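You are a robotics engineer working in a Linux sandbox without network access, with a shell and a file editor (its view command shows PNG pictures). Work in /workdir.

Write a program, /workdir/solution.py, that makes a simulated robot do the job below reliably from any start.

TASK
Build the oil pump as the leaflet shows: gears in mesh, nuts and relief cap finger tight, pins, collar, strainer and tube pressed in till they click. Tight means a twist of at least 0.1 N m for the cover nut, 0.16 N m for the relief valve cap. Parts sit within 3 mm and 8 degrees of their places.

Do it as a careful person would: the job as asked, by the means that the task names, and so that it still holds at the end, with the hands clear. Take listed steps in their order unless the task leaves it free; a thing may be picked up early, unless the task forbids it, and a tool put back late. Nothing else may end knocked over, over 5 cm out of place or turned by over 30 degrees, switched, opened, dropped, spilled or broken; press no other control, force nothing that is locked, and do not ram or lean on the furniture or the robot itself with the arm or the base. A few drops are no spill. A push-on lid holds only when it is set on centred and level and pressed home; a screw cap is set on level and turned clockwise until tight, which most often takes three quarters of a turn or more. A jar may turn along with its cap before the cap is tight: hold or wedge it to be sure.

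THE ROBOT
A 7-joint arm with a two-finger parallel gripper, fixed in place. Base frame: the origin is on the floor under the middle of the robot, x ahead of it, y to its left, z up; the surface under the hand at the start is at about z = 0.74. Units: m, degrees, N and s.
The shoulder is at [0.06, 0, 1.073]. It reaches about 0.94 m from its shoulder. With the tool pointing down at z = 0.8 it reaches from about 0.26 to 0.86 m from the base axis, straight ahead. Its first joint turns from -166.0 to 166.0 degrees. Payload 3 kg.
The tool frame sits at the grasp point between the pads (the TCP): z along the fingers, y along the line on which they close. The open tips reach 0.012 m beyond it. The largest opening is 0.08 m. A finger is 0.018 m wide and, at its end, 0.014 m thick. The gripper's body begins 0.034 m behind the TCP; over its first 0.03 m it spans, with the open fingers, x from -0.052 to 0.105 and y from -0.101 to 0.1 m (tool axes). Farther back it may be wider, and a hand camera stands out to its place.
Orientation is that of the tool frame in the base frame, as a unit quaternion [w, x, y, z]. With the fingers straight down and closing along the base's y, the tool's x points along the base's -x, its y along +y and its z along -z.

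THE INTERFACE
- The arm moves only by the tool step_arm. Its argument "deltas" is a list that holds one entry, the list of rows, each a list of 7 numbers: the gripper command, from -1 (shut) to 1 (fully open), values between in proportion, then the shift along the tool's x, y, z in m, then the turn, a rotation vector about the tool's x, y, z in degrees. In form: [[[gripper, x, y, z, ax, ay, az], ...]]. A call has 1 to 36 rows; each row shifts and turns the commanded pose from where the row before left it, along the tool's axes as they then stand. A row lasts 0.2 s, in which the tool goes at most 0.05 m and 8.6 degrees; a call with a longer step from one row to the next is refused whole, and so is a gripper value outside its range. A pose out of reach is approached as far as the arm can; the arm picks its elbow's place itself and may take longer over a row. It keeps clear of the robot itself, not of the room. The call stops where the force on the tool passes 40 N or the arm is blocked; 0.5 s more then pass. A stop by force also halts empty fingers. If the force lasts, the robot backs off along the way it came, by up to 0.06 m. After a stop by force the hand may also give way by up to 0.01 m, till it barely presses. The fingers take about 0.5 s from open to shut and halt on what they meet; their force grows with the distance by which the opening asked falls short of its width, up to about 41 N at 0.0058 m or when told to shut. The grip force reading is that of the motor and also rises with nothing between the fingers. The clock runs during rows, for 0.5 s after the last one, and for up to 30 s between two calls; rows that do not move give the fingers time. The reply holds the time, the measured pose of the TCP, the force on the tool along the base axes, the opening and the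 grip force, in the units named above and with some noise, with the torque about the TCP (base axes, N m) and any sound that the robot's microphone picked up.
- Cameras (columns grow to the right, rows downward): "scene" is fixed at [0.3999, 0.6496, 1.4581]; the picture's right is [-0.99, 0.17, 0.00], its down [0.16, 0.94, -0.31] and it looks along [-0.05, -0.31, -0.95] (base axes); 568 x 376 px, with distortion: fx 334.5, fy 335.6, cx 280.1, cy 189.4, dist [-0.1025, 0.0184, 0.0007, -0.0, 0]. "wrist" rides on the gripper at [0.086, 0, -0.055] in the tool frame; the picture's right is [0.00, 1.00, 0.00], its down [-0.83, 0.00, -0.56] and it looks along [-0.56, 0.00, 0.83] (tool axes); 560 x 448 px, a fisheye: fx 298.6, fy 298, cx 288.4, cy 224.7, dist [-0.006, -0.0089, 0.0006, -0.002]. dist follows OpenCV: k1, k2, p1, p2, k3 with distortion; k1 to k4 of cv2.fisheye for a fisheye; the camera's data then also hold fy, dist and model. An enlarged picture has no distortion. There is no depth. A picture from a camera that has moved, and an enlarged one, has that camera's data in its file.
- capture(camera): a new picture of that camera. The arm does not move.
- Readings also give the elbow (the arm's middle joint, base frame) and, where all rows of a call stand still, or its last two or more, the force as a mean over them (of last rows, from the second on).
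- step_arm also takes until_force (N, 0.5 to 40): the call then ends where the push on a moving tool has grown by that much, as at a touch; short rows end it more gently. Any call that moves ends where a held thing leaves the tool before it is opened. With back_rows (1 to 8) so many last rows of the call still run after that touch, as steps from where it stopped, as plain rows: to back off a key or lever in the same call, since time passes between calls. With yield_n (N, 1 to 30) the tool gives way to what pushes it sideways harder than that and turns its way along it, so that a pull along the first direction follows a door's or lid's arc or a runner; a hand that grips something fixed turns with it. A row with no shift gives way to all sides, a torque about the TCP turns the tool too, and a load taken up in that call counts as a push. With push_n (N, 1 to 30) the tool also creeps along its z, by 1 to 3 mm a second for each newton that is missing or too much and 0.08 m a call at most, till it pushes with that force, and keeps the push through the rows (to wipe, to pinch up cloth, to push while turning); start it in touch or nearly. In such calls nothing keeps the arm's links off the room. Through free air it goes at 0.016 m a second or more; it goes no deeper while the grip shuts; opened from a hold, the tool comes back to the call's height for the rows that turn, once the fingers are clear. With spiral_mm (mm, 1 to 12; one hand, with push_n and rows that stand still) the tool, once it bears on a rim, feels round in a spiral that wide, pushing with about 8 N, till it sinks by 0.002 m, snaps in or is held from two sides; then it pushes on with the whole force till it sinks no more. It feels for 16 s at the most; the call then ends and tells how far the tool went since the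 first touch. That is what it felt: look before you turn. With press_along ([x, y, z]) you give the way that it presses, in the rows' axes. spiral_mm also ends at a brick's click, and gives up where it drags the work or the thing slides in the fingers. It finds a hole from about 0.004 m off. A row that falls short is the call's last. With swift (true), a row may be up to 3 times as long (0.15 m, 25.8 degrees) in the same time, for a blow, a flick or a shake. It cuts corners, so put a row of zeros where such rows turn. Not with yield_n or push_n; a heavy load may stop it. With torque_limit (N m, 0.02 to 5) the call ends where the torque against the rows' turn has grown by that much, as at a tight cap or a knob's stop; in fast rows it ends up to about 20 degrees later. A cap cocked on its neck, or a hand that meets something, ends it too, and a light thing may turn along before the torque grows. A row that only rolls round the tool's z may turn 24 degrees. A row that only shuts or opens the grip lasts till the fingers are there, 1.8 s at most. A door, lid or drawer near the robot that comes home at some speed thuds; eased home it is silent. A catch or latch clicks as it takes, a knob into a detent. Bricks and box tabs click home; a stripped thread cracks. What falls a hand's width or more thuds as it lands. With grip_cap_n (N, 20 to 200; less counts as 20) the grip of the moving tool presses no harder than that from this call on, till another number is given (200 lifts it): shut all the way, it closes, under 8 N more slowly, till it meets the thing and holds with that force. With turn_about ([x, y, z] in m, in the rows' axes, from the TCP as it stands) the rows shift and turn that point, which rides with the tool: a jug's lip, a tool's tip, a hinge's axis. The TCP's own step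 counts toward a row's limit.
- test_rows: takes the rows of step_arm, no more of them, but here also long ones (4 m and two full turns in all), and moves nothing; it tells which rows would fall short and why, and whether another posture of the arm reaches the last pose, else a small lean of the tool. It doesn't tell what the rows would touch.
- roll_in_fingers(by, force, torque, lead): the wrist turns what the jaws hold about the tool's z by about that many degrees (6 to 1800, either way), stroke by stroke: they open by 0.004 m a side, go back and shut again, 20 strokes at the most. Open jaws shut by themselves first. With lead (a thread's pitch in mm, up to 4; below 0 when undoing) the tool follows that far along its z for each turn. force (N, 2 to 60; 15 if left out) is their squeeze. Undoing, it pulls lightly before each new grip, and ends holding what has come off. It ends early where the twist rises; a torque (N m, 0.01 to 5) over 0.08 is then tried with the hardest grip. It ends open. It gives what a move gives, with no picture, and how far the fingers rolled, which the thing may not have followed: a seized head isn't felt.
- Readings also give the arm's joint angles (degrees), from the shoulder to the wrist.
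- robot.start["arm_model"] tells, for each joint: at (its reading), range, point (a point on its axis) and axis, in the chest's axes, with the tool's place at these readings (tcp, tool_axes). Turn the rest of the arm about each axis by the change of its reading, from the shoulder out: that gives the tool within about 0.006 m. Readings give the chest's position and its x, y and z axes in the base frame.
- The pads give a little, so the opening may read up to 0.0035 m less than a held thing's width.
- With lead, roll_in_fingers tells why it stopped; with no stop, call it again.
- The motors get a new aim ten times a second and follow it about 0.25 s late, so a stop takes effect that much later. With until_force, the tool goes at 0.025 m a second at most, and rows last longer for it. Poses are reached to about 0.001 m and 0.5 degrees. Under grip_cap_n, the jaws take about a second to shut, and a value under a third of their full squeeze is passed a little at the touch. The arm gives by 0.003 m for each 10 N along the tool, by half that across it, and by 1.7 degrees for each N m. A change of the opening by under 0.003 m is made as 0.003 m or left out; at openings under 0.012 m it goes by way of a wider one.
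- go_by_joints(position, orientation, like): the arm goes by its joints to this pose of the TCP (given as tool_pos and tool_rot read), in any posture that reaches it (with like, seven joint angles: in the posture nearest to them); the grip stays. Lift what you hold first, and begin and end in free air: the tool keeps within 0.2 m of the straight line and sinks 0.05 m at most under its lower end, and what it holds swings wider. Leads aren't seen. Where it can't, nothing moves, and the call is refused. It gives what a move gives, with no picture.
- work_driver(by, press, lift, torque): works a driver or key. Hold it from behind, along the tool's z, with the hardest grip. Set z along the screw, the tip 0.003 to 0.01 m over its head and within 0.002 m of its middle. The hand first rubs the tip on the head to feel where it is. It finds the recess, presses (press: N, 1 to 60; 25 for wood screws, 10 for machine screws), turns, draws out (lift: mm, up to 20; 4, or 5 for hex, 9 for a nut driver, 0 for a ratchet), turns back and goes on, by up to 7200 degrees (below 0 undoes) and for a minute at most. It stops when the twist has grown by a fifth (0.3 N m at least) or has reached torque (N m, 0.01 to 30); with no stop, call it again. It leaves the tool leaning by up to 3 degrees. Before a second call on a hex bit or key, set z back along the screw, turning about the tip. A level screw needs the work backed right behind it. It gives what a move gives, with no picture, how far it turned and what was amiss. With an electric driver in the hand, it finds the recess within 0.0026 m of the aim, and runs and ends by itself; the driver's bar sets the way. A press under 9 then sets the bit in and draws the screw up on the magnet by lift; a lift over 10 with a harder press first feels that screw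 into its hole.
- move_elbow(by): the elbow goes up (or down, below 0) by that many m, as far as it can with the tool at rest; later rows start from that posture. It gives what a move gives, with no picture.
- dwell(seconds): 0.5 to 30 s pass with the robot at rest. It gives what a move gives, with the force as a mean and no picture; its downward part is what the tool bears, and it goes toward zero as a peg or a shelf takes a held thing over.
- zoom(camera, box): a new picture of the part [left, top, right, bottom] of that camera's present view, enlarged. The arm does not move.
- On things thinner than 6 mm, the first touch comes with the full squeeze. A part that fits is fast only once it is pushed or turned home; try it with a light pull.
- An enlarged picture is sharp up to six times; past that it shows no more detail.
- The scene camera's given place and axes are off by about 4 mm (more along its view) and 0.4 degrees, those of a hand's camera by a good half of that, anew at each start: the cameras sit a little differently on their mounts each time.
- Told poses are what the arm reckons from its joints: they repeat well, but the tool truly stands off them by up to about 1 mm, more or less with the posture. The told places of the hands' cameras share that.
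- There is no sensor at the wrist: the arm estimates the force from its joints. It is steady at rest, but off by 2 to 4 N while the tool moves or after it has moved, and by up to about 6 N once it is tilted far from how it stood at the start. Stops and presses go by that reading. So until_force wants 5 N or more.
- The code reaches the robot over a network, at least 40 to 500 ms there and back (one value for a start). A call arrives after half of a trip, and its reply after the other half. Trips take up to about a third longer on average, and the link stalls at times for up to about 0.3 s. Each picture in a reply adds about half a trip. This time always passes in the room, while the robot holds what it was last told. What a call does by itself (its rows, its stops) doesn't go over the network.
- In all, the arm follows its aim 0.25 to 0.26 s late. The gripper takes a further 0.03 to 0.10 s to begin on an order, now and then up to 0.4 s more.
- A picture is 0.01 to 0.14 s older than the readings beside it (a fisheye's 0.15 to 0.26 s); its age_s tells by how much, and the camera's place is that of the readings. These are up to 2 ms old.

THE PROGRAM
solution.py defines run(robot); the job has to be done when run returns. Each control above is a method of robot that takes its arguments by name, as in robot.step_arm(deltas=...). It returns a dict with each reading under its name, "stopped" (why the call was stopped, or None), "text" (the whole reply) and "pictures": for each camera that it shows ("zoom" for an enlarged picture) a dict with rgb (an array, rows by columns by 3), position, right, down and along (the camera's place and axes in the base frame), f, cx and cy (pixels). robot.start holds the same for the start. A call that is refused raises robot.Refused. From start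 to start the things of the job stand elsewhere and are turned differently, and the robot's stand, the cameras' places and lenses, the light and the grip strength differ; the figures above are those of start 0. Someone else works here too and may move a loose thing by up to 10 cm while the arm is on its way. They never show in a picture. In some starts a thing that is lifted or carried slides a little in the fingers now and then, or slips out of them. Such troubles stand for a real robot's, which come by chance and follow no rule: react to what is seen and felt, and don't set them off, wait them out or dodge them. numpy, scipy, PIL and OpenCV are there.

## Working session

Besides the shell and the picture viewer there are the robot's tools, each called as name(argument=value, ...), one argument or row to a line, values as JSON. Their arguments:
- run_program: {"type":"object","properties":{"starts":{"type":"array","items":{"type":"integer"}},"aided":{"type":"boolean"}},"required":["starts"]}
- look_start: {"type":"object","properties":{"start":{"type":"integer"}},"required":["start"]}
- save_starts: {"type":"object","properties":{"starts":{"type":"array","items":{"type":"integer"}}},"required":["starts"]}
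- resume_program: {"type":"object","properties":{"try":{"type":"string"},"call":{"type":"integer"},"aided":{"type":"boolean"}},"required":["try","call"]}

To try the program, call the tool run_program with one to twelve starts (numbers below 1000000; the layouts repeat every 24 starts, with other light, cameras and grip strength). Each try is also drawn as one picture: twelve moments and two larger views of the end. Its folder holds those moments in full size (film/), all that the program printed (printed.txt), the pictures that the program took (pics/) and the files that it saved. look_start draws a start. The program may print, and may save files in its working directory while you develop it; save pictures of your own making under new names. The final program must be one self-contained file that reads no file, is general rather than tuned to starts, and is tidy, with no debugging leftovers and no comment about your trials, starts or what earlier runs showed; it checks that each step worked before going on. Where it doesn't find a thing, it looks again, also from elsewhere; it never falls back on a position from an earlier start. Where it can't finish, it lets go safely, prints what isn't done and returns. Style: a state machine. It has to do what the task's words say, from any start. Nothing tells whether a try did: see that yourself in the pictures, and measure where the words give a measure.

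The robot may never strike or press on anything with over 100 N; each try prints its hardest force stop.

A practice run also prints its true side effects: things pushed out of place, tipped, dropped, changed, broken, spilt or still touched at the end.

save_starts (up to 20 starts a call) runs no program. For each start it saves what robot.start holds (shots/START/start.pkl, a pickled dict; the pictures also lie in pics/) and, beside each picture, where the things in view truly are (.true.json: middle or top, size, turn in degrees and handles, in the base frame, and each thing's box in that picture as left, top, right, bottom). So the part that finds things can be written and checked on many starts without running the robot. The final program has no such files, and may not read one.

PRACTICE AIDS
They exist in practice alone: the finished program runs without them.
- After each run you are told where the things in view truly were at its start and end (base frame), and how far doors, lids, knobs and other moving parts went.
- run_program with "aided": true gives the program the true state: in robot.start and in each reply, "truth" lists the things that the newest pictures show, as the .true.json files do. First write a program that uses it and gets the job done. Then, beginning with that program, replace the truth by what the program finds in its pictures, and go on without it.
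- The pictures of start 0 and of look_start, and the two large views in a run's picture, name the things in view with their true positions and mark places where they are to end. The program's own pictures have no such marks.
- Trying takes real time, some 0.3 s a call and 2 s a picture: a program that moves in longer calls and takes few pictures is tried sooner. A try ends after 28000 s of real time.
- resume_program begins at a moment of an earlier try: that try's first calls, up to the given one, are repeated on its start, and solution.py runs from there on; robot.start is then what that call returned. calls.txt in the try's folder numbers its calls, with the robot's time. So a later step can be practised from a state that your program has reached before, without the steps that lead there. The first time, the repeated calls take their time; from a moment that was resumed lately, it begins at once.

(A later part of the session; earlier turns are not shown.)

```bash
cd /workdir; cat dev/src/35_find.py
```

```text
# ---------------------------------------------------------------- finding things in pictures

@dataclass(eq=False)
class Thing:
    name: str
    pose: np.ndarray
    quality: float = 1.0

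    @property
    def shape(self):
        return SHAPES[self.name]

    @property
    def centre(self):
        return apply(self.pose, self.shape.centre)

    @property
    def axis(self):
        return self.pose[:3, 2]


def hand_things(tool, opening):
    fingers = [Thing('finger', tool @ turn(Z, side) @ shift(y=opening / 2)) for side in (0, 180)]
    return fingers + [Thing('palm', tool)]


def silhouette(thing, view, origin=(0, 0), size=None):
    """The thing's outline, filled, in the picture or in a window of it."""
    mask = np.zeros((view.size if size is None else size)[::-1], np.uint8)
    pixels = np.clip(view.project(apply(thing.pose, thing.shape.piece_points)) - origin, -4000, 4000)
    for piece in np.split(np.round(8 * pixels).astype(np.int32), thing.shape.piece_ends):
        cv2.fillConvexPoly(mask, cv2.convexHull(piece), 1, shift=3)
    return mask


def grown(mask, pixels):
    side = 2 * max(int(round(pixels)), 1) + 1
    return cv2.dilate(mask, cv2.getStructuringElement(cv2.MORPH_ELLIPSE, (side, side)))


def window(thing, view, margin):
    """Origin and size of the picture's part that holds the thing, with a margin in pixels."""
    pixels = np.clip(view.project(apply(thing.pose, thing.shape.piece_points)), -600, 1200)
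    low = np.floor(pixels.min(0) - margin).astype(int)
    return low, np.ceil(pixels.max(0) + margin).astype(int) - low + 1


def cut(image, origin, size):
    """A window of the image; zero where it sticks out."""
    part = np.zeros(size[::-1], np.float32)
    (x0, y0), (x1, y1) = np.maximum(origin, 0), np.minimum(origin + size, image.shape[::-1])
    if x1 > x0 and y1 > y0:
        part[y0 - origin[1]:y1 - origin[1], x0 - origin[0]:x1 - origin[0]] = image[y0:y1, x0:x1]
    return part


class Evidence:
    """Which pixels of a view speak for a thing of some colour (1), against it (-1) or tell nothing (0)."""

    def __init__(self, view, known, ground):
        self.view, self.tallies = view, {}
        self.occluders = [t for t in known if t not in ground.boards and view.sees(t.centre, -t.shape.radius)]
        self.occluders += hand_things(view.tool, view.opening)
        self.open = np.ones(view.size[::-1], np.int8)
        labels = [Thing('label', board.pose @ shift(y=board.shape.low[1])) for board in ground.boards]
        for thing in self.occluders + [label for label in labels if view.sees(label.centre, -40)]:
            fringe = 14 * view.scale(thing.centre) if thing.name == 'leaflet' else 2
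            self.open[grown(silhouette(thing, view), min(fringe, 30)) > 0] = 0
        rows, columns = np.mgrid[0:view.size[1]:4, 0:view.size[0]:4]
        spots = view.on_plane(np.c_[columns.ravel(), rows.ravel()] + 1.5, ground.table)
        on_bench = ground.margin(spots) > 3
        for thing in known:
            if thing.name == 'leaflet':
                along, behind, _ = apply(inverse(thing.pose), spots).T
                on_bench &= (np.abs(along) > 230) | (behind < 0)
        self.bench = cv2.resize(on_bench.reshape(rows.shape).astype(np.float32), tuple(view.size.tolist())) > 0.5

    def votes(self, colour):
        if colour not in self.tallies:
            region = self.open if colour == 'white' else self.open * self.bench
            against = region * ~self.view.shows(HIGHLIGHTS[colour]) if colour in HIGHLIGHTS else region
            self.tallies[colour] = np.where(self.view.shows(colour), region, -against)
        return self.tallies[colour]

    def denies(self, thing):
        """Whether the view shows plainly that the thing is not there."""
        if not self.view.sees(thing.centre, thing.shape.radius):
            return False
        return self.votes(KINDS[thing.name].colour)[silhouette(thing, self.view) > 0].mean() < -0.6

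    def hiders(self):
        return [(thing.shape, thing.pose) for thing in self.occluders]


def agreement(votes, mask, rim):
    """How well a filled outline, with the rim around it, matches the votes at each place: 1 at best."""
    own, other = np.maximum(votes, 0), np.maximum(-votes, 0)
    hits, misses, spill = (cv2.matchTemplate(a, b.astype(np.float32), cv2.TM_CCORR)
                           for a, b in ((own, mask), (other, mask), (own, rim)))
    return hits / (0.85 * (hits + misses) + 0.15 * mask.sum() + spill + 1e-3)


def template(thing, view):
    width = np.clip(0.25 * thing.shape.radius, 3, 12) * view.scale(thing.centre)
    origin, size = window(thing, view, width + 2)
    mask = silhouette(thing, view, origin, size)
    return origin, size, mask, grown(mask, width) - grown(mask, 1)


def slide(thing, view, votes, reach):
    """The thing moved level to where its outline fits the votes best, within reach (pixels); and how well."""
    origin, size, mask, rim = template(thing, view)
    reach = np.ceil(np.broadcast_to(reach, 2)).astype(int)
    scores = agreement(cut(votes, origin - reach, size + 2 * reach), mask, rim)
    _, best, _, place = cv2.minMaxLoc(scores)
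    centre = view.on_plane(view.project(thing.centre) + place - reach, thing.centre[2])[0]
    return Thing(thing.name, shift(*(centre - thing.centre)) @ thing.pose, best)


def attitudes(name):
    """The ways in which a thing of that kind may lie about."""
    kind = KINDS[name]
    for tilt in kind.tilts:
        period = kind.period if tilt % 180 == 0 else 180 if tilt == 90 and kind.reversible else 360
        for yaw in np.arange(0, period or 1, 12 if period < 90 else 15):
            yield turn(Z, yaw) @ turn(Y if name != 'leaflet' else X, tilt)


def on_floor(name, attitude):
    """The pose of a part in that attitude, its middle over the origin and its lowest point just above it."""
    R = pose(attitude[:3, :3])
    return shift(*-apply(R, SHAPES[name].centre)[:2], 0.3 - apply(R, SHAPES[name].hull)[:, 2].min()) @ R


def proposals(name, evidence, ground, rivals=()):
    """Rough poses for such a thing, one for each tilt at each patch of its colour that no two rival views show better."""
    view, shape, kind = evidence.view, SHAPES[name], KINDS[name]
    votes = evidence.votes(kind.colour)
    patches = cv2.morphologyEx((votes > 0).astype(np.uint8), cv2.MORPH_OPEN, np.ones((3, 3), np.uint8))
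    _, _, boxes, _ = cv2.connectedComponentsWithStats(patches)
    thin, medium, long = np.sort(shape.high - shape.low)
    least = medium * (thin if name in PARTS else long / 2)
    found = []
    for left, top, width, height, area in boxes[1:]:
        middle = (left + width / 2, top + height / 2)
        spot = view.on_plane(middle, ground.table + 15)[0]
        better = sum(rival.margin(spot) > view.margin(spot) for rival in rivals)
        if area < 0.3 * least * view.scale(spot) ** 2 or better > 1:
            continue
        best = {}
        for attitude in attitudes(name):
            thing = Thing(name, attitude)
            for _ in range(2):
                place = view.on_plane(middle, max(thing.centre[2], ground.table))[0]
                thing = ground.lower(Thing(name, shift(*(place - thing.centre)) @ thing.pose))
            spare = np.abs(np.array([width, height]) - window(thing, view, 0)[1])
            thing = slide(thing, view, votes, spare / 2 + 3)
            tilt = round(angle_between(attitude[:3, 2], Z))
            if tilt not in best or thing.quality > best[tilt].quality:
                best[tilt] = thing
        for thing in best.values():
            if thing.quality > 0.4:
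                found += [slide(rest, view, votes, 4) for rest in resting_poses(thing, ground)]
    return found


def resting_poses(thing, ground):
    """How the thing may rest at about this place: one way on even ground, several at an edge."""
    if thing.name not in PARTS or np.ptp(ground.height(apply(thing.pose, 1.2 * thing.shape.hull - 0.2 * thing.shape.centre))) == 0:
        return [ground.lower(thing)]
    rests = [ground.lower(thing)]
    for offset in [np.zeros(3)] + [3 * level(angle) for angle in range(0, 360, 90)]:
        rest = ground.settle(Thing(thing.name, shift(*offset) @ thing.pose))
        if not any(angle_between(rest.axis, other.axis) < 6 and abs(rest.centre[2] - other.centre[2]) < 3 for other in rests):
            rests.append(rest)
    return rests


def judge(thing, evidences):
    """Sets the thing's quality, 0 to 1, from how its outline, edges and brightness bear out in the views."""
    kind, fills, shades, weights = KINDS[thing.name], [], [], []
    for evidence in evidences:
        origin, size, mask, rim = template(thing, evidence.view)
        votes = cut(evidence.votes(kind.colour), origin, size)
        seen = np.abs(votes[mask > 0]).sum() / max(mask.sum(), 1)
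        if seen > 0.25:
            fills.append(agreement(votes, mask, rim).item())
            shades.append(np.median(cut(evidence.view.shade, origin, size)[mask * cut(evidence.open, origin, size) > 0]))
            weights.append(seen ** 2)
    hiders = {evidence.view: evidence.hiders() for evidence in evidences}
    support = edge_support(thing.shape, thing.pose, list(hiders), hiders.get)
    if not fills:
        return Thing(thing.name, thing.pose, 0.5 * support)
    shade = np.average(shades, weights=weights)
    off_shade = max(kind.shade[0] - shade, shade - kind.shade[1], 0)
    return Thing(thing.name, thing.pose, np.average(fills, weights=weights) * np.sqrt(support) * np.exp(-2 * off_shade))


def right_way_round(thing, views, occluders):
    """Of the poses in which the part looks nearly the same, the one that its telling detail bears out best."""
    if thing.name not in TWINS:
        return thing
    detail, twins = TWINS[thing.name]
    poses = [thing.pose @ twin for twin in twins]
    return Thing(thing.name, max(poses, key=lambda T: edge_support(detail, T, views, occluders)), thing.quality)


def refine(thing, evidences, ground):
    """Fits a roughly placed part to the edges in the views that show it best."""
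    evidences = [e for e in evidences if e.view.sees(thing.centre, -thing.shape.radius / 3)]
    evidences = sorted(evidences, key=lambda e: -e.view.scale(thing.centre) * max(e.view.margin(thing.centre), 1) ** 0.3)
    hiders = {evidence.view: evidence.hiders() for evidence in evidences[:4]}
    views, shape, T, period = list(hiders), thing.shape, thing.pose, KINDS[thing.name].period
    step = 60 / shape.radius
    stages = [((2, 2, 0, 0, 0, 9 if thing.axis[2] < 0.95 or period == 360 else 0), np.eye(3))]
    if 0 < period < 360:
        stages.insert(0, ((1, 1, 0, 0, 0, period / 2), T[:3, :3]))
    for ranges, axes in stages:
        poses = nearby(T, apply(T, shape.centre), ranges, (1, 1, 1, 1, 1, step), axes)
        T = poses[search(shape, poses, views, 0.5, hiders.get).argmax()]
    reaches = (2.5, 1.5, 1, 0.7, 0.5)
    T = fit(shape, T, views, reaches, (30, 30, 30 if len(views) > 1 else 0.1, 30, 30, 60), occluders=hiders.get)
    free = right_way_round(Thing(thing.name, T), views, hiders.get)
    rest = ground.settle(free)
    afloat = np.linalg.norm(rest.centre - free.centre)
    rest = judge(Thing(thing.name, fit(shape, rest.pose, views, reaches[1:], RESTING, occluders=hiders.get)), evidences[:4])
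    free = judge(free, evidences[:4])
    free.quality *= np.interp(afloat, (3, 9), (0.93, 0.8))
    return max(rest, free, key=lambda t: t.quality)


def climb(thing, evidences):
    """Shifts and turns a large thing on the table while the match of its outline improves."""
    def match(T):
        total = 0
        for evidence in evidences:
            votes = evidence.votes(KINDS[thing.name].colour)
            total += votes[silhouette(Thing(thing.name, T), evidence.view) > 0].sum()
        return total

    T, best = thing.pose, match(thing.pose)
    for size in thing.shape.radius * np.array([0.2, 0.1, 0.05, 0.02, 0.01]):
        angle = np.degrees(size / thing.shape.radius)
        for _ in range(12):
            moves = [shift(*size * level(a)) for a in range(0, 360, 45)]
            moves += [about(T[:3, 3], turn(Z, a)) for a in (angle, -angle)]
            scores = [match(move @ T) for move in moves]
            if max(scores) <= best:
                break
            T, best = moves[int(np.argmax(scores))] @ T, max(scores)
    return Thing(thing.name, T, best)


def find_large(name, views, known, ground):
    """Finds the body, a board or the leaflet in wide views."""
    evidences = [Evidence(view, known, ground) for view in views]
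    rough = sorted((t for e in evidences for t in proposals(name, e, ground)), key=lambda t: -t.quality)[:3]
    starts = [Thing(name, t.pose @ turn(Z, spin)) for t in rough for spin in ([0, 180] if name == 'body' else [0])]
    if name == 'leaflet':
        starts = [ground.lower(Thing(name, shift(*t.centre) @ turn(Z, heading(t.centre) - 90) @ turn(X, 60)
                                      @ shift(*-t.shape.centre))) for t in rough]
    if not starts:
        return None
    found = (judge(climb(thing, evidences), evidences) for thing in starts)
    return max(found, key=lambda thing: thing.quality)


def alike(a, b, distance=4.0):
    same_axis = angle_between(a.axis, b.axis) < 15 or KINDS[a.name].reversible and angle_between(a.axis, -b.axis) < 15
    same_turn = KINDS[a.name].period < 360 or angle_between(a.pose[:3, 0], b.pose[:3, 0]) < 20
    return np.linalg.norm(a.centre - b.centre) < distance and same_axis and same_turn


def among(thing, ruled_out):
    """Whether such a find has been ruled out twice."""
    return sum(other.name == thing.name and alike(thing, other) for other in ruled_out) >= 2


def overlap(a, b):
    small, large = sorted((a, b), key=lambda thing: thing.shape.radius)
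    if np.linalg.norm(a.centre - b.centre) > a.shape.radius + b.shape.radius:
        return False
    inner = small.shape.centre + 0.7 * (small.shape.skin - small.shape.centre)
    return (large.shape.contains(apply(inverse(large.pose) @ small.pose, inner)).mean() > 0.1
            or np.linalg.norm(a.centre - b.centre) < 0.6 * small.shape.radius)


def detect(wanted, views, known, ground, ruled_out=(), least=0.5):
    """Finds the wanted parts (a name for each piece) in the views, beside the known things: large ones first."""
    found = []
    for large in (True, False):
        names = [name for name in wanted if (SHAPES[name].radius > 26) == large]
        evidences = [Evidence(view, known + found, ground) for view in views]
        candidates = [thing for name in sorted(set(names)) for thing in
                      candidates_for(name, 3 + 3 * names.count(name), evidences, ground) if thing.quality > least]
        found += assign(names, [thing for thing in candidates if not among(thing, ruled_out)])
    return found


def candidates_for(name, most, evidences, ground):
    views = [evidence.view for evidence in evidences]
    distinct = []
    for thing in sorted((t for e in evidences for t in proposals(name, e, ground, views)), key=lambda t: -t.quality):
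        if not any(alike(thing, other, 2.0) for other in distinct):
            distinct.append(thing)
    judged = sorted((judge_roughly(thing, evidences) for thing in distinct[:3 * most]), key=lambda t: -t.quality)
    return [refine(thing, evidences, ground) for thing in judged[:most]]


def find_on_pump(name, views, pump, ground):
    """Finds a part that has come to rest on the pump, by edges that the pump itself doesn't account for."""
    shape, shapes = SHAPES[name], [(thing.shape, thing.pose) for thing in pump]
    hiders = {view.apart_from(shapes): shapes + [(t.shape, t.pose) for t in hand_things(view.tool, view.opening)]
              for view in views}
    views, ticks = list(hiders), sorted(np.arange(-90, 91, 2.5), key=abs)
    spots = apply(pump[0].pose, list(itertools.product(ticks, ticks, [0])))
    spots = spots[ground.height(spots) > ground.table + 12]
    rough = []
    for attitude in attitudes(name):
        poses = np.tile(on_floor(name, attitude), (len(spots), 1, 1))
        hull = apply(poses[0], shape.hull[::len(shape.hull) // 150 + 1])
        poses[:, :2, 3] += spots[:, :2]
        poses[:, 2, 3] += np.max(ground.height(spots[:, None] + hull) - hull[:, 2], axis=1)
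        scores = search(shape, poses, views, 1.3, most=60)
        rough += [Thing(name, poses[k], scores[k]) for k in np.argsort(-scores)[:3]]
    found = []
    for thing in sorted(rough, key=lambda thing: -thing.quality)[:16]:
        T = fit(shape, thing.pose, views, (4, 3, 2, 1.5, 1, 0.7, 0.5), occluders=hiders.get)
        thing = right_way_round(Thing(name, T), views, hiders.get)
        found.append(Thing(name, thing.pose, search(shape, [thing.pose], views, 0.5, hiders.get)[0]))
    return max(found, key=lambda thing: thing.quality)


def assign(names, candidates):
    """Gives each name at most one candidate and each place at most one name, for the best total quality."""
    places = []
    for thing in sorted(candidates, key=lambda t: -t.quality):
        place = next((place for place in places if overlap(thing, next(iter(place.values())))), None)
        if place is None:
            places.append({thing.name: thing})
        else:
            place.setdefault(thing.name, thing)
    gains = np.array([[place[name].quality if name in place else 0 for place in places] for name in names])
    rows, columns = linear_sum_assignment(gains.reshape(len(names), len(places)), maximize=True)
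    return [places[column][names[row]] for row, column in zip(rows, columns) if gains[row, column] > 0]


def judge_roughly(thing, evidences):
    """The thing with its outline's mean agreement in all views that show it as its quality."""
    scores = [slide(thing, e.view, e.votes(KINDS[thing.name].colour), 3).quality
              for e in evidences if e.view.sees(thing.centre, thing.shape.radius / 2)]
    return Thing(thing.name, thing.pose, np.mean([thing.quality] + scores))


def height_patch(thing, origin, margin=4):
    """The first cell of a mm grid that covers the thing, counted from the origin, and its heights on that grid."""
    points = apply(thing.pose, thing.shape.fine_skin) - origin
    cells = np.round(points[:, :2]).astype(int)
    low = cells.min(0) - margin
    heights = np.zeros((cells.max(0) - low + margin + 1)[::-1], np.uint8)
    np.maximum.at(heights, tuple((cells - low).T[::-1]), np.clip(np.ceil(points[:, 2]), 0, 255).astype(np.uint8))
    return low, cv2.morphologyEx(heights, cv2.MORPH_CLOSE, np.ones((5, 5), np.uint8))


def stamp(chart, low, patch):
    """Raises a height map to a patch."""
    x0, y0 = np.maximum(low, 0)
    part = chart[y0:max(low[1] + patch.shape[0], 0), x0:max(low[0] + patch.shape[1], 0)]
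    np.maximum(part, patch[y0 - low[1]:, x0 - low[0]:][:part.shape[0], :part.shape[1]], out=part)


class Ground:
    """The bench's top: its height, the outline of its mat and the things on it that parts may lie on."""

    def __init__(self, table, views):
        self.table = table
        points = []
        for view in views:
            mat = (view.shows('mat') & (view.shade > -0.8)).astype(np.uint8)
            _, labels, stats, _ = cv2.connectedComponentsWithStats(cv2.erode(mat, np.ones((3, 3), np.uint8)))
            large = 1 + np.flatnonzero(stats[1:, 4] > 0.2 * stats[1:, 4].max(initial=0))
            points.append(view.on_plane(np.argwhere(np.isin(labels, large))[:, ::-1], table))
        self.outline = cv2.boxPoints(cv2.minAreaRect(np.vstack(points)[:, :2].astype(np.float32))).astype(float)
        self.lay([])

    def margin(self, points):
        """How far inside the mat's outline each point lies."""
        sides = unit(np.roll(self.outline, -1, axis=0) - self.outline)
        inward = sides[:, ::-1] * [-1, 1]
        inward *= np.sign((self.outline.mean(0) - self.outline[0]) @ inward[0])
        return (np.asarray(points)[..., :2] @ inward.T - np.sum(self.outline * inward, axis=1)).min(-1)

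    def lay(self, things):
        """Draws the height map anew, with these things in it."""
        self.boards = [thing for thing in things if thing.name in BOARDS]
        self.corner = self.outline.min(0) - 50
        self.relief = np.zeros(np.ceil(np.ptp(self.outline, axis=0) + 100).astype(int)[::-1], np.uint8)
        for thing in things:
            stamp(self.relief, *height_patch(thing, [*self.corner, self.table]))

    def height(self, points):
        cells = np.clip(np.round(points[..., :2] - self.corner).astype(int), 0, np.array(self.relief.shape[::-1]) - 1)
        return self.table + self.relief[cells[..., 1], cells[..., 0]]

    def lower(self, thing):
        """The thing raised or lowered until it just touches the ground."""
        points = apply(thing.pose, thing.shape.hull)
        floor = self.height(points) if thing.name in PARTS else self.table
        return Thing(thing.name, shift(z=np.max(floor - points[:, 2])) @ thing.pose, thing.quality)

    def settle(self, thing):
        """The thing lowered and tipped as far as its weight would tip it."""
        def weight_point(t):
            return apply(t.pose, t.shape.weight_point)

        thing = self.lower(thing)
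        side = unit(np.cross(Z, thing.axis))
        axes = [side, -side] if abs(thing.axis[2]) < 0.7 else [level(a) for a in range(0, 360, 30)]
        for angle in (4, 1):
            for _ in range(12):
                tipped = [self.lower(Thing(thing.name, about(weight_point(thing), turn(axis, angle)) @ thing.pose,
                                           thing.quality)) for axis in axes]
                lowest = min(tipped, key=lambda t: weight_point(t)[2])
                if weight_point(lowest)[2] > weight_point(thing)[2] - 0.005 * angle:
                    break
                thing = lowest
        return thing
```

```bash
cd /workdir; cat dev/src/40_arm.py dev/src/45_space.py
```

```text
# ---------------------------------------------------------------- the arm

class Kinematics:
    """Forward and inverse kinematics from the arm model that the robot tells at the start."""

    def __init__(self, start):
        model = start['arm_model']
        chest = pose(np.array(start['chest axes']).T, 1000 * np.array(start['chest position']))
        self.zero, self.limits = np.array(model['at']), np.array(model['range'])
        self.points = apply(chest, 1000 * np.array(model['point']))
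        self.axes = unit(np.array(model['axis']) @ chest[:3, :3].T)
        self.tool = chest @ pose(Rotation.from_matrix(np.array(model['tool_axes']).T).as_matrix(),
                                 1000 * np.array(model['tcp']))
        self.shoulder = self.points[1]
        self.cross = np.array([np.cross(np.eye(3), axis) for axis in self.axes])
        self.square = self.cross @ self.cross

    def forward(self, q):
        angle = np.radians(q - self.zero)[:, None, None]
        turns = np.eye(3) + np.sin(angle) * self.cross + (1 - np.cos(angle)) * self.square
        R, t = np.eye(3), np.zeros(3)
        points, axes = np.empty((7, 3)), np.empty((7, 3))
        for i in range(7):
            points[i], axes[i] = R @ self.points[i] + t, R @ self.axes[i]
            R = R @ turns[i]
            t = points[i] - R @ self.points[i]
        return pose(R, t) @ self.tool, points, axes

    def within_reach(self, T):
        """A quick test, from the wrist's distance to the shoulder."""
        to_shoulder = self.shoulder - (T[:3, 3] - 210.4 * T[:3, 2])
        along = to_shoulder @ T[:3, 2]
        return np.hypot(np.linalg.norm(to_shoulder - along * T[:3, 2]) - 88, along) < 717

    def solve(self, T, seed, comfort=0.3):
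        """Joint angles for the pose, found from the seed, or None."""
        q = np.array(seed, float)
        low, high = self.limits[:, 0] + 5, self.limits[:, 1] - 5
        low[3] = 30
        for k in range(40):
            now, points, axes = self.forward(q)
            error = np.r_[(T[:3, 3] - now[:3, 3]) / 300, cv2.Rodrigues(T[:3, :3] @ now[:3, :3].T)[0].ravel()]
            if np.abs(error).max() < 1e-3 and (k > 8 or not comfort):
                return q
            J = np.vstack([np.cross(axes, now[:3, 3] - points).T / 300, axes.T])
            right = J.T @ np.linalg.inv(J @ J.T + 1e-3 * np.eye(6))
            step = np.degrees(right @ error)
            if comfort and k < 10:
                wish = np.clip(q, low + 25, high - 25) - q
                wish[2] -= 0.5 * q[2]
                step += comfort * (wish - right @ (J @ wish))
            q = np.clip(q + step * min(1, 25 / max(np.abs(step).max(), 1e-9)), low, high)
        return None

    def postures(self, T):
        """Elbow-up joint angles that reach the pose."""
        if not self.within_reach(T):
            return []
        azimuth = heading(T[:3, 3] - 200 * T[:3, 2] - self.shoulder)
        wrists = [(0, 50)] if T[2, 2] < -0.8 else [(0, 50), (100, 70), (-100, 70)]
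        found = []
        for twist, bend in wrists:
            seed = np.array([azimuth, 20, 0, 110, twist, bend, 0.0])
            start = self.forward(seed)[0]
            x = inverse(start)[:3, :3] @ (swing(T[:3, 2], start[:3, 2]) @ T)[:3, 0]
            seed[6] = wrap(heading(x) + 45) - 45
            q = self.solve(T, np.clip(seed, *self.limits.T))
            if q is not None and all(np.abs(q - other).max() > 15 for other in found):
                found.append(q)
        return found

    def strain(self, q):
        """Grows as joints near their ends or the arm its full stretch."""
        room = np.minimum(q - self.limits[:, 0], self.limits[:, 1] - q)
        return np.sum(np.maximum(0, 1 - room / 25) ** 2) + max(0, 1 - (q[3] - 30) / 30) ** 2 + (q[2] / 120) ** 2


class Arm:
    """The robot's controls in mm and base-frame poses; keeps track of the commanded pose."""

    def __init__(self, robot):
        self.robot = robot
        self.kinematics = Kinematics(robot.start)
        self.offset, self.sightings, self.clicks = np.zeros(3), [], 0
        self._read(robot.start)
        self.aim, self.asked = self.tool, 80.0
        wrist = robot.start['pictures']['wrist']
        self.lens = {key: wrist[key] for key in ('f', 'fy', 'cx', 'cy', 'dist')}
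        self.frame = np.array(wrist['rgb'].shape[1::-1])
        self.camera = Camera(inverse(pose(self.kinematics.tool[:3, :3], self.tool[:3, 3])) @ told_camera_pose(wrist))

    def _read(self, reply):
        w, x, y, z = reply['tool_rot']
        self.tool = pose(Rotation.from_quat([x, y, z, w]).as_matrix(), 1000 * np.array(reply['tool_pos']) + self.offset)
        self.joints = np.array(reply['joint angles'], float)
        self.force = np.array(reply.get('mean force', reply['ft_force']), float)
        self.opening = 1000 * reply['opening']
        self.clicks += any(sound in str(reply.get('heard')) for sound in ('snap', 'click'))
        return reply

    def _rows(self, poses):
        rows, last = [], self.aim
        for T in poses:
            step = inverse(last) @ T
            rows.append([self.asked / 40 - 1, *(step[:3, 3] / 1000), *rotation_vector(step)])
            last = T
        return [[[float(value) for value in row] for row in rows]]

    def follow(self, poses, **options):
        """Runs one row for each pose; tells whether all of them ran."""
        for first in range(0, len(poses), 36):
            part = poses[first:first + 36]
            reply = self._read(self.robot.step_arm(deltas=self._rows(part), **options))
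            self.aim = self.tool if reply['stopped'] else part[-1]
            if reply['stopped']:
                return False
        return True

    def line(self, target, stride=30.0, start=None):
        """Poses along the straight way to the target, stride mm apart at the most."""
        start = self.aim if start is None else start
        way, spin = target[:3, 3] - start[:3, 3], rotation_vector(target @ inverse(start))
        count = int(max(1, np.ceil(np.linalg.norm(way) / stride), np.ceil(np.linalg.norm(spin) / 8)))
        return [pose(cv2.Rodrigues(np.radians(spin * s))[0] @ start[:3, :3], start[:3, 3] + way * s)
                for s in np.arange(1, count + 1) / count]

    def move(self, target, stride=30.0, rest=0, **options):
        if not rest and np.allclose(target, self.aim, atol=1e-6):
            return True
        return self.follow(self.line(target, stride) + [target] * rest, **options)

    def jump(self, target, joints, splits=2):
        """Goes by the joints; a move that is refused is made in halves, and at last along a straight line."""
        x, y, z, w = Rotation.from_matrix(target[:3, :3]).as_quat()
        position = (target[:3, 3] - self.offset) / 1000
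        try:
            reply = self._read(self.robot.go_by_joints(position=position.tolist(), like=np.array(joints).tolist(),
                                                       orientation=np.array([w, x, y, z]).tolist()))
        except self.robot.Refused:
            if not splits:
                return self.move(target)
            middle = (self.joints + joints) / 2
            return (self.jump(self.kinematics.forward(middle)[0], middle, splits - 1)
                    and self.jump(target, joints, splits - 1))
        self.aim = self.tool if reply['stopped'] else target
        return not reply['stopped']

    def feel_for_hole(self, force):
        """Feels round on a rim till the held part sinks, and pushes it on with the force."""
        down = self.aim[:3, :3].T @ -Z
        if self.follow([self.aim] * 8, push_n=force, spiral_mm=3, press_along=down.tolist()):
            self.jump(self.tool, self.joints)

    def roll(self, degrees, squeeze, thread):
        """Turns what is between the fingers clockwise; gives how far they rolled and whether the twist stopped them."""
        reply = self._read(self.robot.roll_in_fingers(by=float(degrees), force=squeeze, torque=thread.torque,
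                                                      lead=thread.pitch))
        self.aim, self.asked = self.tool, self.opening
        return reply.get('fingers rolled', 0), 'twist' in (reply['stopped'] or '')

    def set_opening(self, width, **options):
        self.asked = float(np.clip(width, 0, 80))
        return self.follow([self.aim], **options)

    def rest(self, seconds=0.5):
        self._read(self.robot.dwell(seconds=seconds))

    def picture(self, point, size):
        """An enlarged wrist picture that shows size mm around the point."""
        local = apply(inverse(self.tool @ self.camera.mount @ self.camera.correction), point)
        lens = self.lens
        matrix = np.array([[lens['f'], 0, lens['cx']], [0, lens['fy'], lens['cy']], [0, 0, 1]], float)
        middle = cv2.fisheye.distortPoints(np.array([[local[:2] / local[2]]]), matrix, np.array(lens['dist'], float))
        half = np.clip(lens['f'] * np.arctan(size / 2 / np.linalg.norm(local)), self.frame[0] / 12, self.frame[1] / 2)
        middle = np.clip(middle.ravel(), half, self.frame - half)
        reply = self.robot.zoom(camera='wrist', box=[float(v) for v in (*(middle - half), *(middle + half))])
        view = View(reply['pictures']['zoom'], self.camera, self.opening)
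        self._align(view)
        return view

    def _align(self, view):
        """Takes up the small offset between the told places of the tool and of its camera; the camera's count."""
        R = self.tool[:3, :3]
        gap = view.told[:3, 3] - self.tool[:3, 3] + self.offset
        self.sightings.append(np.c_[R, np.eye(3), gap])
        rows = np.vstack([*self.sightings, np.c_[np.zeros((3, 3)), 0.7 * np.eye(3), np.zeros(3)]])
        self.camera.mount[:3, 3] = np.linalg.lstsq(rows[:, :6], rows[:, 6], rcond=None)[0][:3]
        change = shift(*gap - R @ self.camera.mount[:3, 3] - self.offset)
        self.offset, self.tool, self.aim = self.offset + change[:3, 3], change @ self.tool, change @ self.aim


def tool_down(yaw, tilt=0.0):
    """Fingers down with the camera's side towards yaw; a positive tilt lowers that side."""
    x = level(yaw)
    return pose(np.column_stack([x, np.cross(-Z, x), -Z])) @ turn(Y, -tilt)


# ---------------------------------------------------------------- free space

def box_points(x0, x1, y0, y1, z0, z1, spacing):
    """Points on the faces of a box."""
    ticks = [np.linspace(a, b, int(np.ceil((b - a) / spacing)) + 1) for a, b in ((x0, x1), (y0, y1), (z0, z1))]
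    grid = np.stack(np.meshgrid(*ticks), -1).reshape(-1, 3)
    return grid[np.any((grid == grid.min(0)) | (grid == grid.max(0)), axis=1)]


def tube_points(radius, z0, z1, spacing):
    ring = radius * circle_points(np.arange(0, 360, np.degrees(spacing / radius)))
    return np.vstack([np.c_[ring, np.full(len(ring), z)] for z in np.arange(z0, z1 + 1, spacing)])


PAD_MIDDLE = 2.8  # along the tool's z
FINGER = np.vstack([box_points(-9, 9, 0, 14.5, -6.2, 12, 3), box_points(-10, 10, 9, 22, -14, -6, 3.4),
                    box_points(-11, 11, 11, 28, -36, -14, 4.4)])
HAND = np.vstack([box_points(-23, 23, -101, 101, -60, -35, 9), box_points(-32, 32, -101, 101, -104, -60, 11),
                  box_points(-53, -26, -16, 16, -90, -48, 9), box_points(32, 88, -15, 15, -85, -60, 10),
                  apply(shift(86, 0, -55) @ turn(Y, -34), box_points(-12, 12, -15, 15, -24, 1, 9)),
                  tube_points(46, -160, -100, 12), tube_points(58, -260, -164, 16)])
BALL = unit(np.array([d for d in itertools.product((-1, 0, 1), (-1, 0, 1), (-1, 0)) if any(d)], float))
TIGHT, WIDE, LOOSE = 2, 8, 25  # sideways gaps to keep: for fingers, for the hand, and on the way


def finger_points(opening):
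    one = FINGER + [0, opening / 2, 0]
    return np.vstack([one, one * [1, -1, 1]])


class Space:
    """Height maps of the bench with all that is on it, widened by each gap; things not yet found may be unknown mm high."""

    def __init__(self, ground, kinematics, unknown=0):
        self.ground, self.kinematics = ground, kinematics
        self.corner = ground.outline.min(0) - 200
        self.bare = np.full(np.ceil(np.ptp(ground.outline, axis=0) + 400).astype(int)[::-1], 150, np.uint8)
        middle = ground.outline.mean(0)
        known = ground.outline + 70 * unit(ground.outline - middle)
        front = np.argsort(np.linalg.norm(known, axis=1))[:2]
        across = unit(known[front].mean(0) - middle)
        known = cv2.convexHull(np.vstack([known, known[front] + 900 * across]).astype(np.float32))
        cv2.fillConvexPoly(self.bare, np.round(known - self.corner).astype(np.int32), unknown)
        self.patches, self.things, self.maps = {}, None, {}

    def fill(self, things):
        """Draws the maps with these things in them."""
        if things == self.things:
            return
        self.things = list(things)
        self.maps = {gap: self.bare.copy() for gap in (TIGHT, WIDE, LOOSE)}
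        for thing in things:
            key = (thing.name, thing.pose.round(1).tobytes())
            if key not in self.patches:
                low, heights = height_patch(thing, [*self.corner, self.ground.table], LOOSE + 4)
                self.patches[key] = {gap: (low, grown(heights, gap)) for gap in self.maps}
            for gap, chart in self.maps.items():
                stamp(chart, *self.patches[key][gap])

    def top(self, points, gap):
        cells = np.clip((points[..., :2] - self.corner + 0.5).astype(int), 0, np.array(self.bare.shape[::-1]) - 1)
        return self.ground.table + self.maps[gap][cells[..., 1], cells[..., 0]]

    def depth(self, points, gap):
        """How far the points would have to rise to be clear; below 0 if they are."""
        return float(np.max(self.top(points, gap) - points[:, 2]))

    def rise(self, tool, *openings):
        """How far the hand would have to rise from that pose to work there with these openings."""
        fingers = apply(tool, np.vstack([finger_points(opening) for opening in openings]))
        return max(self.depth(fingers, TIGHT) + 1, self.depth(apply(tool, HAND), WIDE) + 3)

    def link_depth(self, joints):
        _, points, axes = self.kinematics.forward(joints)
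        elbow, wrist = points[3], points[4]
        centres = [elbow + s * (wrist - elbow) for s in (0, 0.25, 0.5, 0.75, 1)]
        centres += [centre + side * axes[5] for centre in centres[3:] for side in (-65, 65)]
        return self.depth((np.array(centres)[:, None] + 58 * BALL).reshape(-1, 3), LOOSE) + 8

    def travel_rise(self, tool, opening, load):
        """How far the hand, with the load's points (tool frame), would have to rise to be free to travel."""
        points = np.vstack([finger_points(opening)[::7], HAND[::3], load])
        return self.depth(apply(tool, points), LOOSE) + 25
```

```bash
cd /workdir; cat dev/src/50_plan.py
```

```text
# ---------------------------------------------------------------- planning

@dataclass
class Band:
    """A stretch of a part, along its axis, that the pads can close on, and the directions in which they can."""
    bottom: float
    top: float
    width: float
    period: float = 0   # the directions come that many degrees apart; any will do if 0
    phase: float = 0


# The first band of each part is the one by which it is fitted.
BANDS = {
    'pin': [Band(0, 22, 11.8)],
    'spindle': [Band(0, 50, 14)],
    'idler gear': [Band(0, 25, 45.8, 36, 18)],
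    'drive gear': [Band(45, 70, 14), Band(10, 35, 45.8, 36, 18)],
    'cover': [Band(12, 25.4, 27.9, 180, 90)],
    'nut': [Band(2.5, 12, 13, 60)],
    'plunger': [Band(0, 22, 16)],
    'spring': [Band(0, 29.4, 13.8)],
    'cap': [Band(3, 21, 30, 60)],
    'sprocket': [Band(7, 17, 28), Band(0, 6, 53.4)],
    'collar': [Band(0, 12, 22)],
    'tube': [Band(22, 60, 19)],
    'strainer': [Band(68, 82, 56), Band(27, 47, 20)],
}
# For parts that lie: where their end faces are, and how far above the axis the pads take them.
ENDS = {'pin': (0, 22, 0), 'spindle': (0, 50, 0), 'idler gear': (0, 25, 12), 'drive gear': (10, 35, 19),
        'nut': (0.5, 12, 0), 'plunger': (0, 22, 0), 'spring': (0.5, 29.4, 0), 'cap': (0, 24, 0), 'collar': (0, 12, 2),
        'tube': (0, 60, 0)}
TILTS = (0, 12, 19, 25, 31, -12, -24, -34, -44)


@dataclass
class Stance:
    """A pose of the tool with joint angles that reach it."""
    tool: np.ndarray
    joints: np.ndarray
    cost: float
    hold: 'Hold' = None


@dataclass
class Hold:
    """A part in the fingers: its pose in the tool's frame, its width there and an opening that clears it."""
    name: str
    pose: np.ndarray
    width: float
    clear: float

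    @property
    def load(self):
        return apply(self.pose, SHAPES[self.name].hull[::5])


def raised(T, height):
    return shift(z=height) @ T


def lean_of(T):
    return angle_between(T[:3, 2], Z)


def frames(thing):
    """The thing's pose, and the one with its ends changed over where they are alike."""
    flipped = thing.pose @ about(thing.shape.centre, turn(X, 180))
    return [thing.pose, flipped] if KINDS[thing.name].reversible else [thing.pose]


def upright(thing):
    return min(frames(thing), key=lean_of)


def tipping_angle(shape):
    foot = shape.corners[shape.corners[:, 2] < shape.low[2] + 0.2]
    return np.degrees(np.arctan2(np.abs(foot[:, :2]).max(0).min(), shape.weight_point[2]))


def tool_at(point, closing, tilt):
    """The tool with its pads' middle at the point, closing along that direction and tilted about it."""
    x = unit(np.cross(closing, -Z))
    return pose(np.column_stack([x, closing, np.cross(x, closing)]), point) @ turn(Y, -tilt) @ shift(z=-PAD_MIDDLE)


def pad_reach(tilt):
    """How far below their middle the tilted pads end."""
    return 9.2 * np.abs(level(tilt)).sum()


def closings(T, band):
    directions = [T[:3, :3] @ level(yaw) for yaw in np.arange(0, 360, band.period or 15) + band.phase]
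    return [direction for direction in directions if abs(direction[2]) < 0.27]


def fitting_grips(thing, bite):
    """Tool poses from straight above, with bite mm of the part between the pads: (tool, width, how far it may rise)."""
    T, band = upright(thing), BANDS[thing.name][0]
    if lean_of(T) < 6:
        for closing in closings(T, band):
            point = apply(T, [0, 0, band.top - bite + pad_reach(0)])
            yield tool_at(point, level(heading(closing)), 0), band.width, min(bite - 7, 4)


def moving_grips(thing):
    """Tool poses in which the part can be carried, however it lies: (tool, width, how far it may rise)."""
    T = upright(thing)
    lean = lean_of(T)
    if abs(lean - 90) > 45:
        for band, tilt in itertools.product(BANDS[thing.name], TILTS):
            bite, sign = min(band.top - band.bottom, 15), np.sign(90 - lean)
            point = apply(T, [0, 0, (band.top if sign > 0 else band.bottom) + sign * (pad_reach(tilt) - bite)])
            for closing in closings(T, band):
                yield tool_at(point, closing, tilt), band.width, bite - 6 - abs(tilt) / 20
        return
    across = unit(np.cross(Z, T[:3, 2]))
    for tilt, side in itertools.product(TILTS, (1, -1)):
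        give = pad_reach(tilt) - 3 - min(abs(tilt), 24) / 16
        for band in BANDS[thing.name]:
            inset = min(4, (band.top - band.bottom) / 2)
            for height in np.linspace(band.bottom + inset, band.top - inset, int((band.top - band.bottom) // 10) + 1):
                yield tool_at(apply(T, [0, 0, height]), side * across, tilt), band.width, give
        if thing.name in ENDS and abs(lean - 90) < 22:
            bottom, top, above = ENDS[thing.name]
            for aside in (0, 5, -5):
                point = apply(T, [0, 0, (bottom + top) / 2]) + above * np.cross(T[:3, 2], across) + aside * across
                yield tool_at(point, side * T[:3, 2], tilt), top - bottom, give


def awkward_grips(thing):
    """The same grips with the tool rolled to one side, or turned so that the closing pads have to turn the part."""
    for tool, width, give in moving_grips(thing):
        middle = apply(tool, [0, 0, PAD_MIDDLE])
        for roll in (-24, -16, -8, 8, 16, 24):
            yield about(middle, turn(level(heading(tool[:3, 1]) + 90), roll)) @ tool, width, give
        if abs(lean_of(thing.pose) - 90) < 45:
            for skew in (-24, -12, 12, 24):
                yield about(middle, turn(Z, skew)) @ tool, width + abs(skew) / 5, give


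def fouls(thing, tool, width, opening):
    """Whether the part itself is in the way of the hand, or of the pads as they close."""
    x, y, z = apply(inverse(tool) @ thing.pose, thing.shape.hull).T
    pads = (np.abs(x) < 9.5) & (z < 12) & (z > -7) & (np.abs(y) > width / 2 + 2)
    fingers = (np.abs(x) < 12) & (z <= -7) & (np.abs(y) > width / 2 + 8) & (np.abs(y) < opening / 2 + 30)
    palm = z < np.interp(x, (-60, -56, -28, -25, 25, 28, 66, 70), (-200, -45, -45, -32, -32, -55, -55, -40))
    return (pads | fingers | palm).any()


def righted(hold, overturned=False):
    """The attitude nearest upright in which the hand can let the part go on the bench; None if it would fall back."""
    if KINDS[hold.name].reversible and hold.pose[:3, 2] @ (X - Z) < 0:
        hold.pose = hold.pose @ about(SHAPES[hold.name].centre, turn(X, 180))
    axis = unit(np.cross(hold.pose[2, :3], -Z))
    for lean in np.arange(0, 112 if overturned else 0.55 * tipping_angle(SHAPES[hold.name]), 2):
        tool = on_floor(hold.name, turn(axis, lean)) @ inverse(hold.pose)
        sunk = max(3 - apply(tool, HAND)[:, 2].min(), 1 - apply(tool, finger_points(hold.width + 6))[:, 2].min())
        if sunk < (9 if overturned else 0):
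            return turn(axis, lean)
    return None


class Planner:
    """Chooses grips, places and ways that keep the robot clear of all it knows of."""

    def __init__(self, space):
        self.space, self.kinematics = space, space.kinematics
        self.failed = []    # tool poses of picks that came to nothing

    def stances(self, options, near, most):
        """Stances, the cheapest first, for the best of the options (cost, tool, hold) that the arm reaches."""
        found = []
        options = sorted((o for o in options if self.kinematics.within_reach(o[1])), key=lambda option: option[0])
        for tried, (cost, tool, hold) in enumerate(options):
            if tried >= (most if found else 4 * most):
                break
            for q in self.kinematics.postures(tool):
                above = self.kinematics.solve(raised(tool, 125), q, 0)
                if above is not None and self.space.link_depth(q) < 0:
                    strain = max(self.kinematics.strain(q), self.kinematics.strain(above))
                    if strain < 0.9:
                        found.append(Stance(tool, q, cost + 1.5 * strain + np.abs(q - near).max() / 300, hold))
        return sorted(found, key=lambda stance: stance.cost)

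    def pick_options(self, thing, grips):
        """Those of the grips that there is room for, as (cost, tool, hold)."""
        options = []
        for tool, width, give in grips:
            if not self.kinematics.within_reach(tool):
                continue
            for gap, penalty in ((14, 0), (9, 0.3), (5, 1.0)):
                opening = min(width + gap, 80)
                rise = max(self.space.rise(tool, width, opening), 0)
                while rise <= give and fouls(thing, raised(tool, rise), width, opening):
                    rise += 1.5
                if rise <= give:
                    tool = raised(tool, rise)
                    crowded = self.space.depth(apply(tool, finger_points(opening)), WIDE) > 0
                    askew = angle_between(tool[:3, 2], -Z) / 60 + 3 * abs(tool[2, 1])
                    askew += np.hypot(*(tool[:3, 3] - apply(thing.pose, thing.shape.weight_point))[:2]) / 100
                    tried = sum(np.linalg.norm(T[:3, 3] - tool[:3, 3]) < 10 and abs(T[:3, 1] @ tool[:3, 1]) > 0.95
                                for T in self.failed)
                    hold = Hold(thing.name, inverse(tool) @ upright(thing), width, opening)
                    options.append((penalty + 0.3 * crowded + rise / 15 + askew + 0.5 * tried, tool, hold))
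                    break
        return options

    def places(self, hold, goals, near, spare):
        """Stances for bringing the held part to one of the goals (cost, pose), or to within spare mm above it."""
        options = []
        for cost, goal in goals:
            tool = goal @ inverse(hold.pose)
            if self.kinematics.within_reach(tool):
                rise = max(self.space.rise(tool, hold.width + 6), 0)
                if rise <= spare:
                    options.append((cost + rise / 12, raised(tool, rise), hold))
        return self.stances(options, near, 10)

    def free_spots(self, around):
        """Bare places on the mat that the arm reaches with ease, the handiest first."""
        ground = self.space.ground
        ticks = np.arange(-600, 601, 25)
        spots = np.array([[*(around[:2] + offset), ground.table] for offset in itertools.product(ticks, ticks)])
        reach = np.linalg.norm((spots - self.kinematics.shoulder)[:, :2], axis=1)
        spots = spots[(ground.margin(spots) > 60) & (reach > 400) & (reach < 720)]
        rim = np.array([r * level(angle) for r in (5, 15) for angle in range(0, 360, 30)])
        spots = spots[(self.space.top(spots[:, None] + rim, LOOSE) == ground.table).all(1)]
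        wide = np.array([r * level(angle) for r in (50, 90, 130) for angle in range(0, 360, 20)])
        clutter = np.clip(self.space.top(spots[:, None] + wide, LOOSE) - ground.table - 8, 0, 50).mean(1)
        spots = spots[np.argsort(np.linalg.norm(spots - around, axis=1) + 40 * clutter)]
        apart = []
        for spot in spots:
            if all(np.linalg.norm(spot - other) > 55 for other in apart) and len(apart) < 16:
                apart.append(spot)
        return apart

    def set_downs(self, hold, attitude, spots, near, drop=0.5):
        """Stances for setting the held part down, turned any way about the vertical from that attitude."""
        attitude, hull, ground = on_floor(hold.name, attitude), SHAPES[hold.name].hull[::3], self.space.ground
        for first in range(0, len(spots), 2):
            goals = [(0.1 * k, shift(*spot) @ turn(Z, yaw) @ attitude)
                     for k, spot in enumerate(spots[first:first + 2]) for yaw in range(0, 360, 20)]
            goals = [(cost, goal) for cost, goal in goals if self.space.top(apply(goal, hull), WIDE).max() == ground.table
                     and ground.margin(apply(goal, hull)).min() > 15]
            stances = self.places(hold, goals, near, drop)
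            if stances:
                return stances
        return []

    def to_fit(self, thing, seat, goals, near):
        """A pick from which the part can go straight to its seat, or None."""
        for pick in self.stances(self.pick_options(thing, fitting_grips(thing, seat.bite)), near, 12)[:6]:
            if self.places(pick.hold, goals, pick.joints, seat.spare):
                return pick
        return None

    def to_stand(self, thing, near):
        """A pick from which the part can be set down nearer upright, on a free spot; or None."""
        overturned = lean_of(upright(thing)) > 135
        options = []
        for cost, tool, hold in self.pick_options(thing, moving_grips(thing)):
            attitude = righted(hold, overturned)
            if attitude is not None:
                options.append((cost + lean_of(attitude) / tipping_angle(thing.shape), tool, hold))
        spots = self.free_spots(thing.centre) if options else []
        for pick in self.stances(options, near, 16)[:4]:
            if self.set_downs(pick.hold, righted(pick.hold, overturned), spots, pick.joints, 10 if overturned else 0.5):
                return pick
        return None

    def to_shift(self, thing, near):
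        """A pick from which the part can be laid elsewhere as it lies, or None."""
        for grips in (moving_grips, awkward_grips):
            picks = self.stances(self.pick_options(thing, grips(thing)), near, 16)
            if picks:
                return picks[0]
        return None

    def lay_down(self, hold, attitude, spots, near):
        """A stance for laying the held part where it can be stood up from, or None."""
        fallback = None
        for first in range(0, len(spots), 2):
            for stance in self.set_downs(hold, attitude, spots[first:first + 2], near, 4)[:4]:
                fallback = fallback or stance
                if self.to_stand(self.space.ground.lower(Thing(hold.name, stance.tool @ hold.pose)), stance.joints):
                    return stance
        return fallback

    def way(self, start, end, opening, load):
        """Joint angles to pass on a clear way by the joints, arched by the shoulder as far as need be; or None."""
        shoulder = np.eye(7)[1]
        routes = [[start, end]]
        for lift in (5, 10, 17, 26, 38):
            routes += [[start, (start + end) / 2 - lift * shoulder, end],
                       [start, start - lift * shoulder, end - lift * shoulder, end]]
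        for route in routes:
            stops = []
            for a, b in zip(route, route[1:]):
                leg = self.leg(a, b, opening, load)
                if leg is None:
                    break
                stops += leg
            else:
                return stops
        return None

    def leg(self, start, end, opening, load):
        """Stops that cut a move by the joints into nearly straight pieces; None if it isn't clear."""
        count = int(np.abs(end - start).max() // 24 + 1) * 6
        path = start + np.linspace(0, 1, count + 1)[:, None] * (end - start)
        tools = [self.kinematics.forward(q)[0] for q in path]
        if (any(self.space.travel_rise(tool, opening, load) > 10 for tool in tools)
                or any(self.space.link_depth(q) > 0 for q in path[::2]) or end[1] < self.kinematics.limits[1, 0] + 5):
            return None
        places = np.array([tool[:3, 3] for tool in tools])
        for pieces in (1, 2, 3, 6):
            ends = np.arange(pieces + 1) * count // pieces
            if all(straight_enough(places[a:b + 1]) for a, b in zip(ends, ends[1:])):
                return list(path[ends[1:]])
        return None


def straight_enough(places):
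    chord = places[0] + np.linspace(0, 1, len(places))[:, None] * (places[-1] - places[0])
    return np.linalg.norm(places - chord, axis=1).max() < 150 and places[:, 2].min() > places[[0, -1], 2].min() - 30
```

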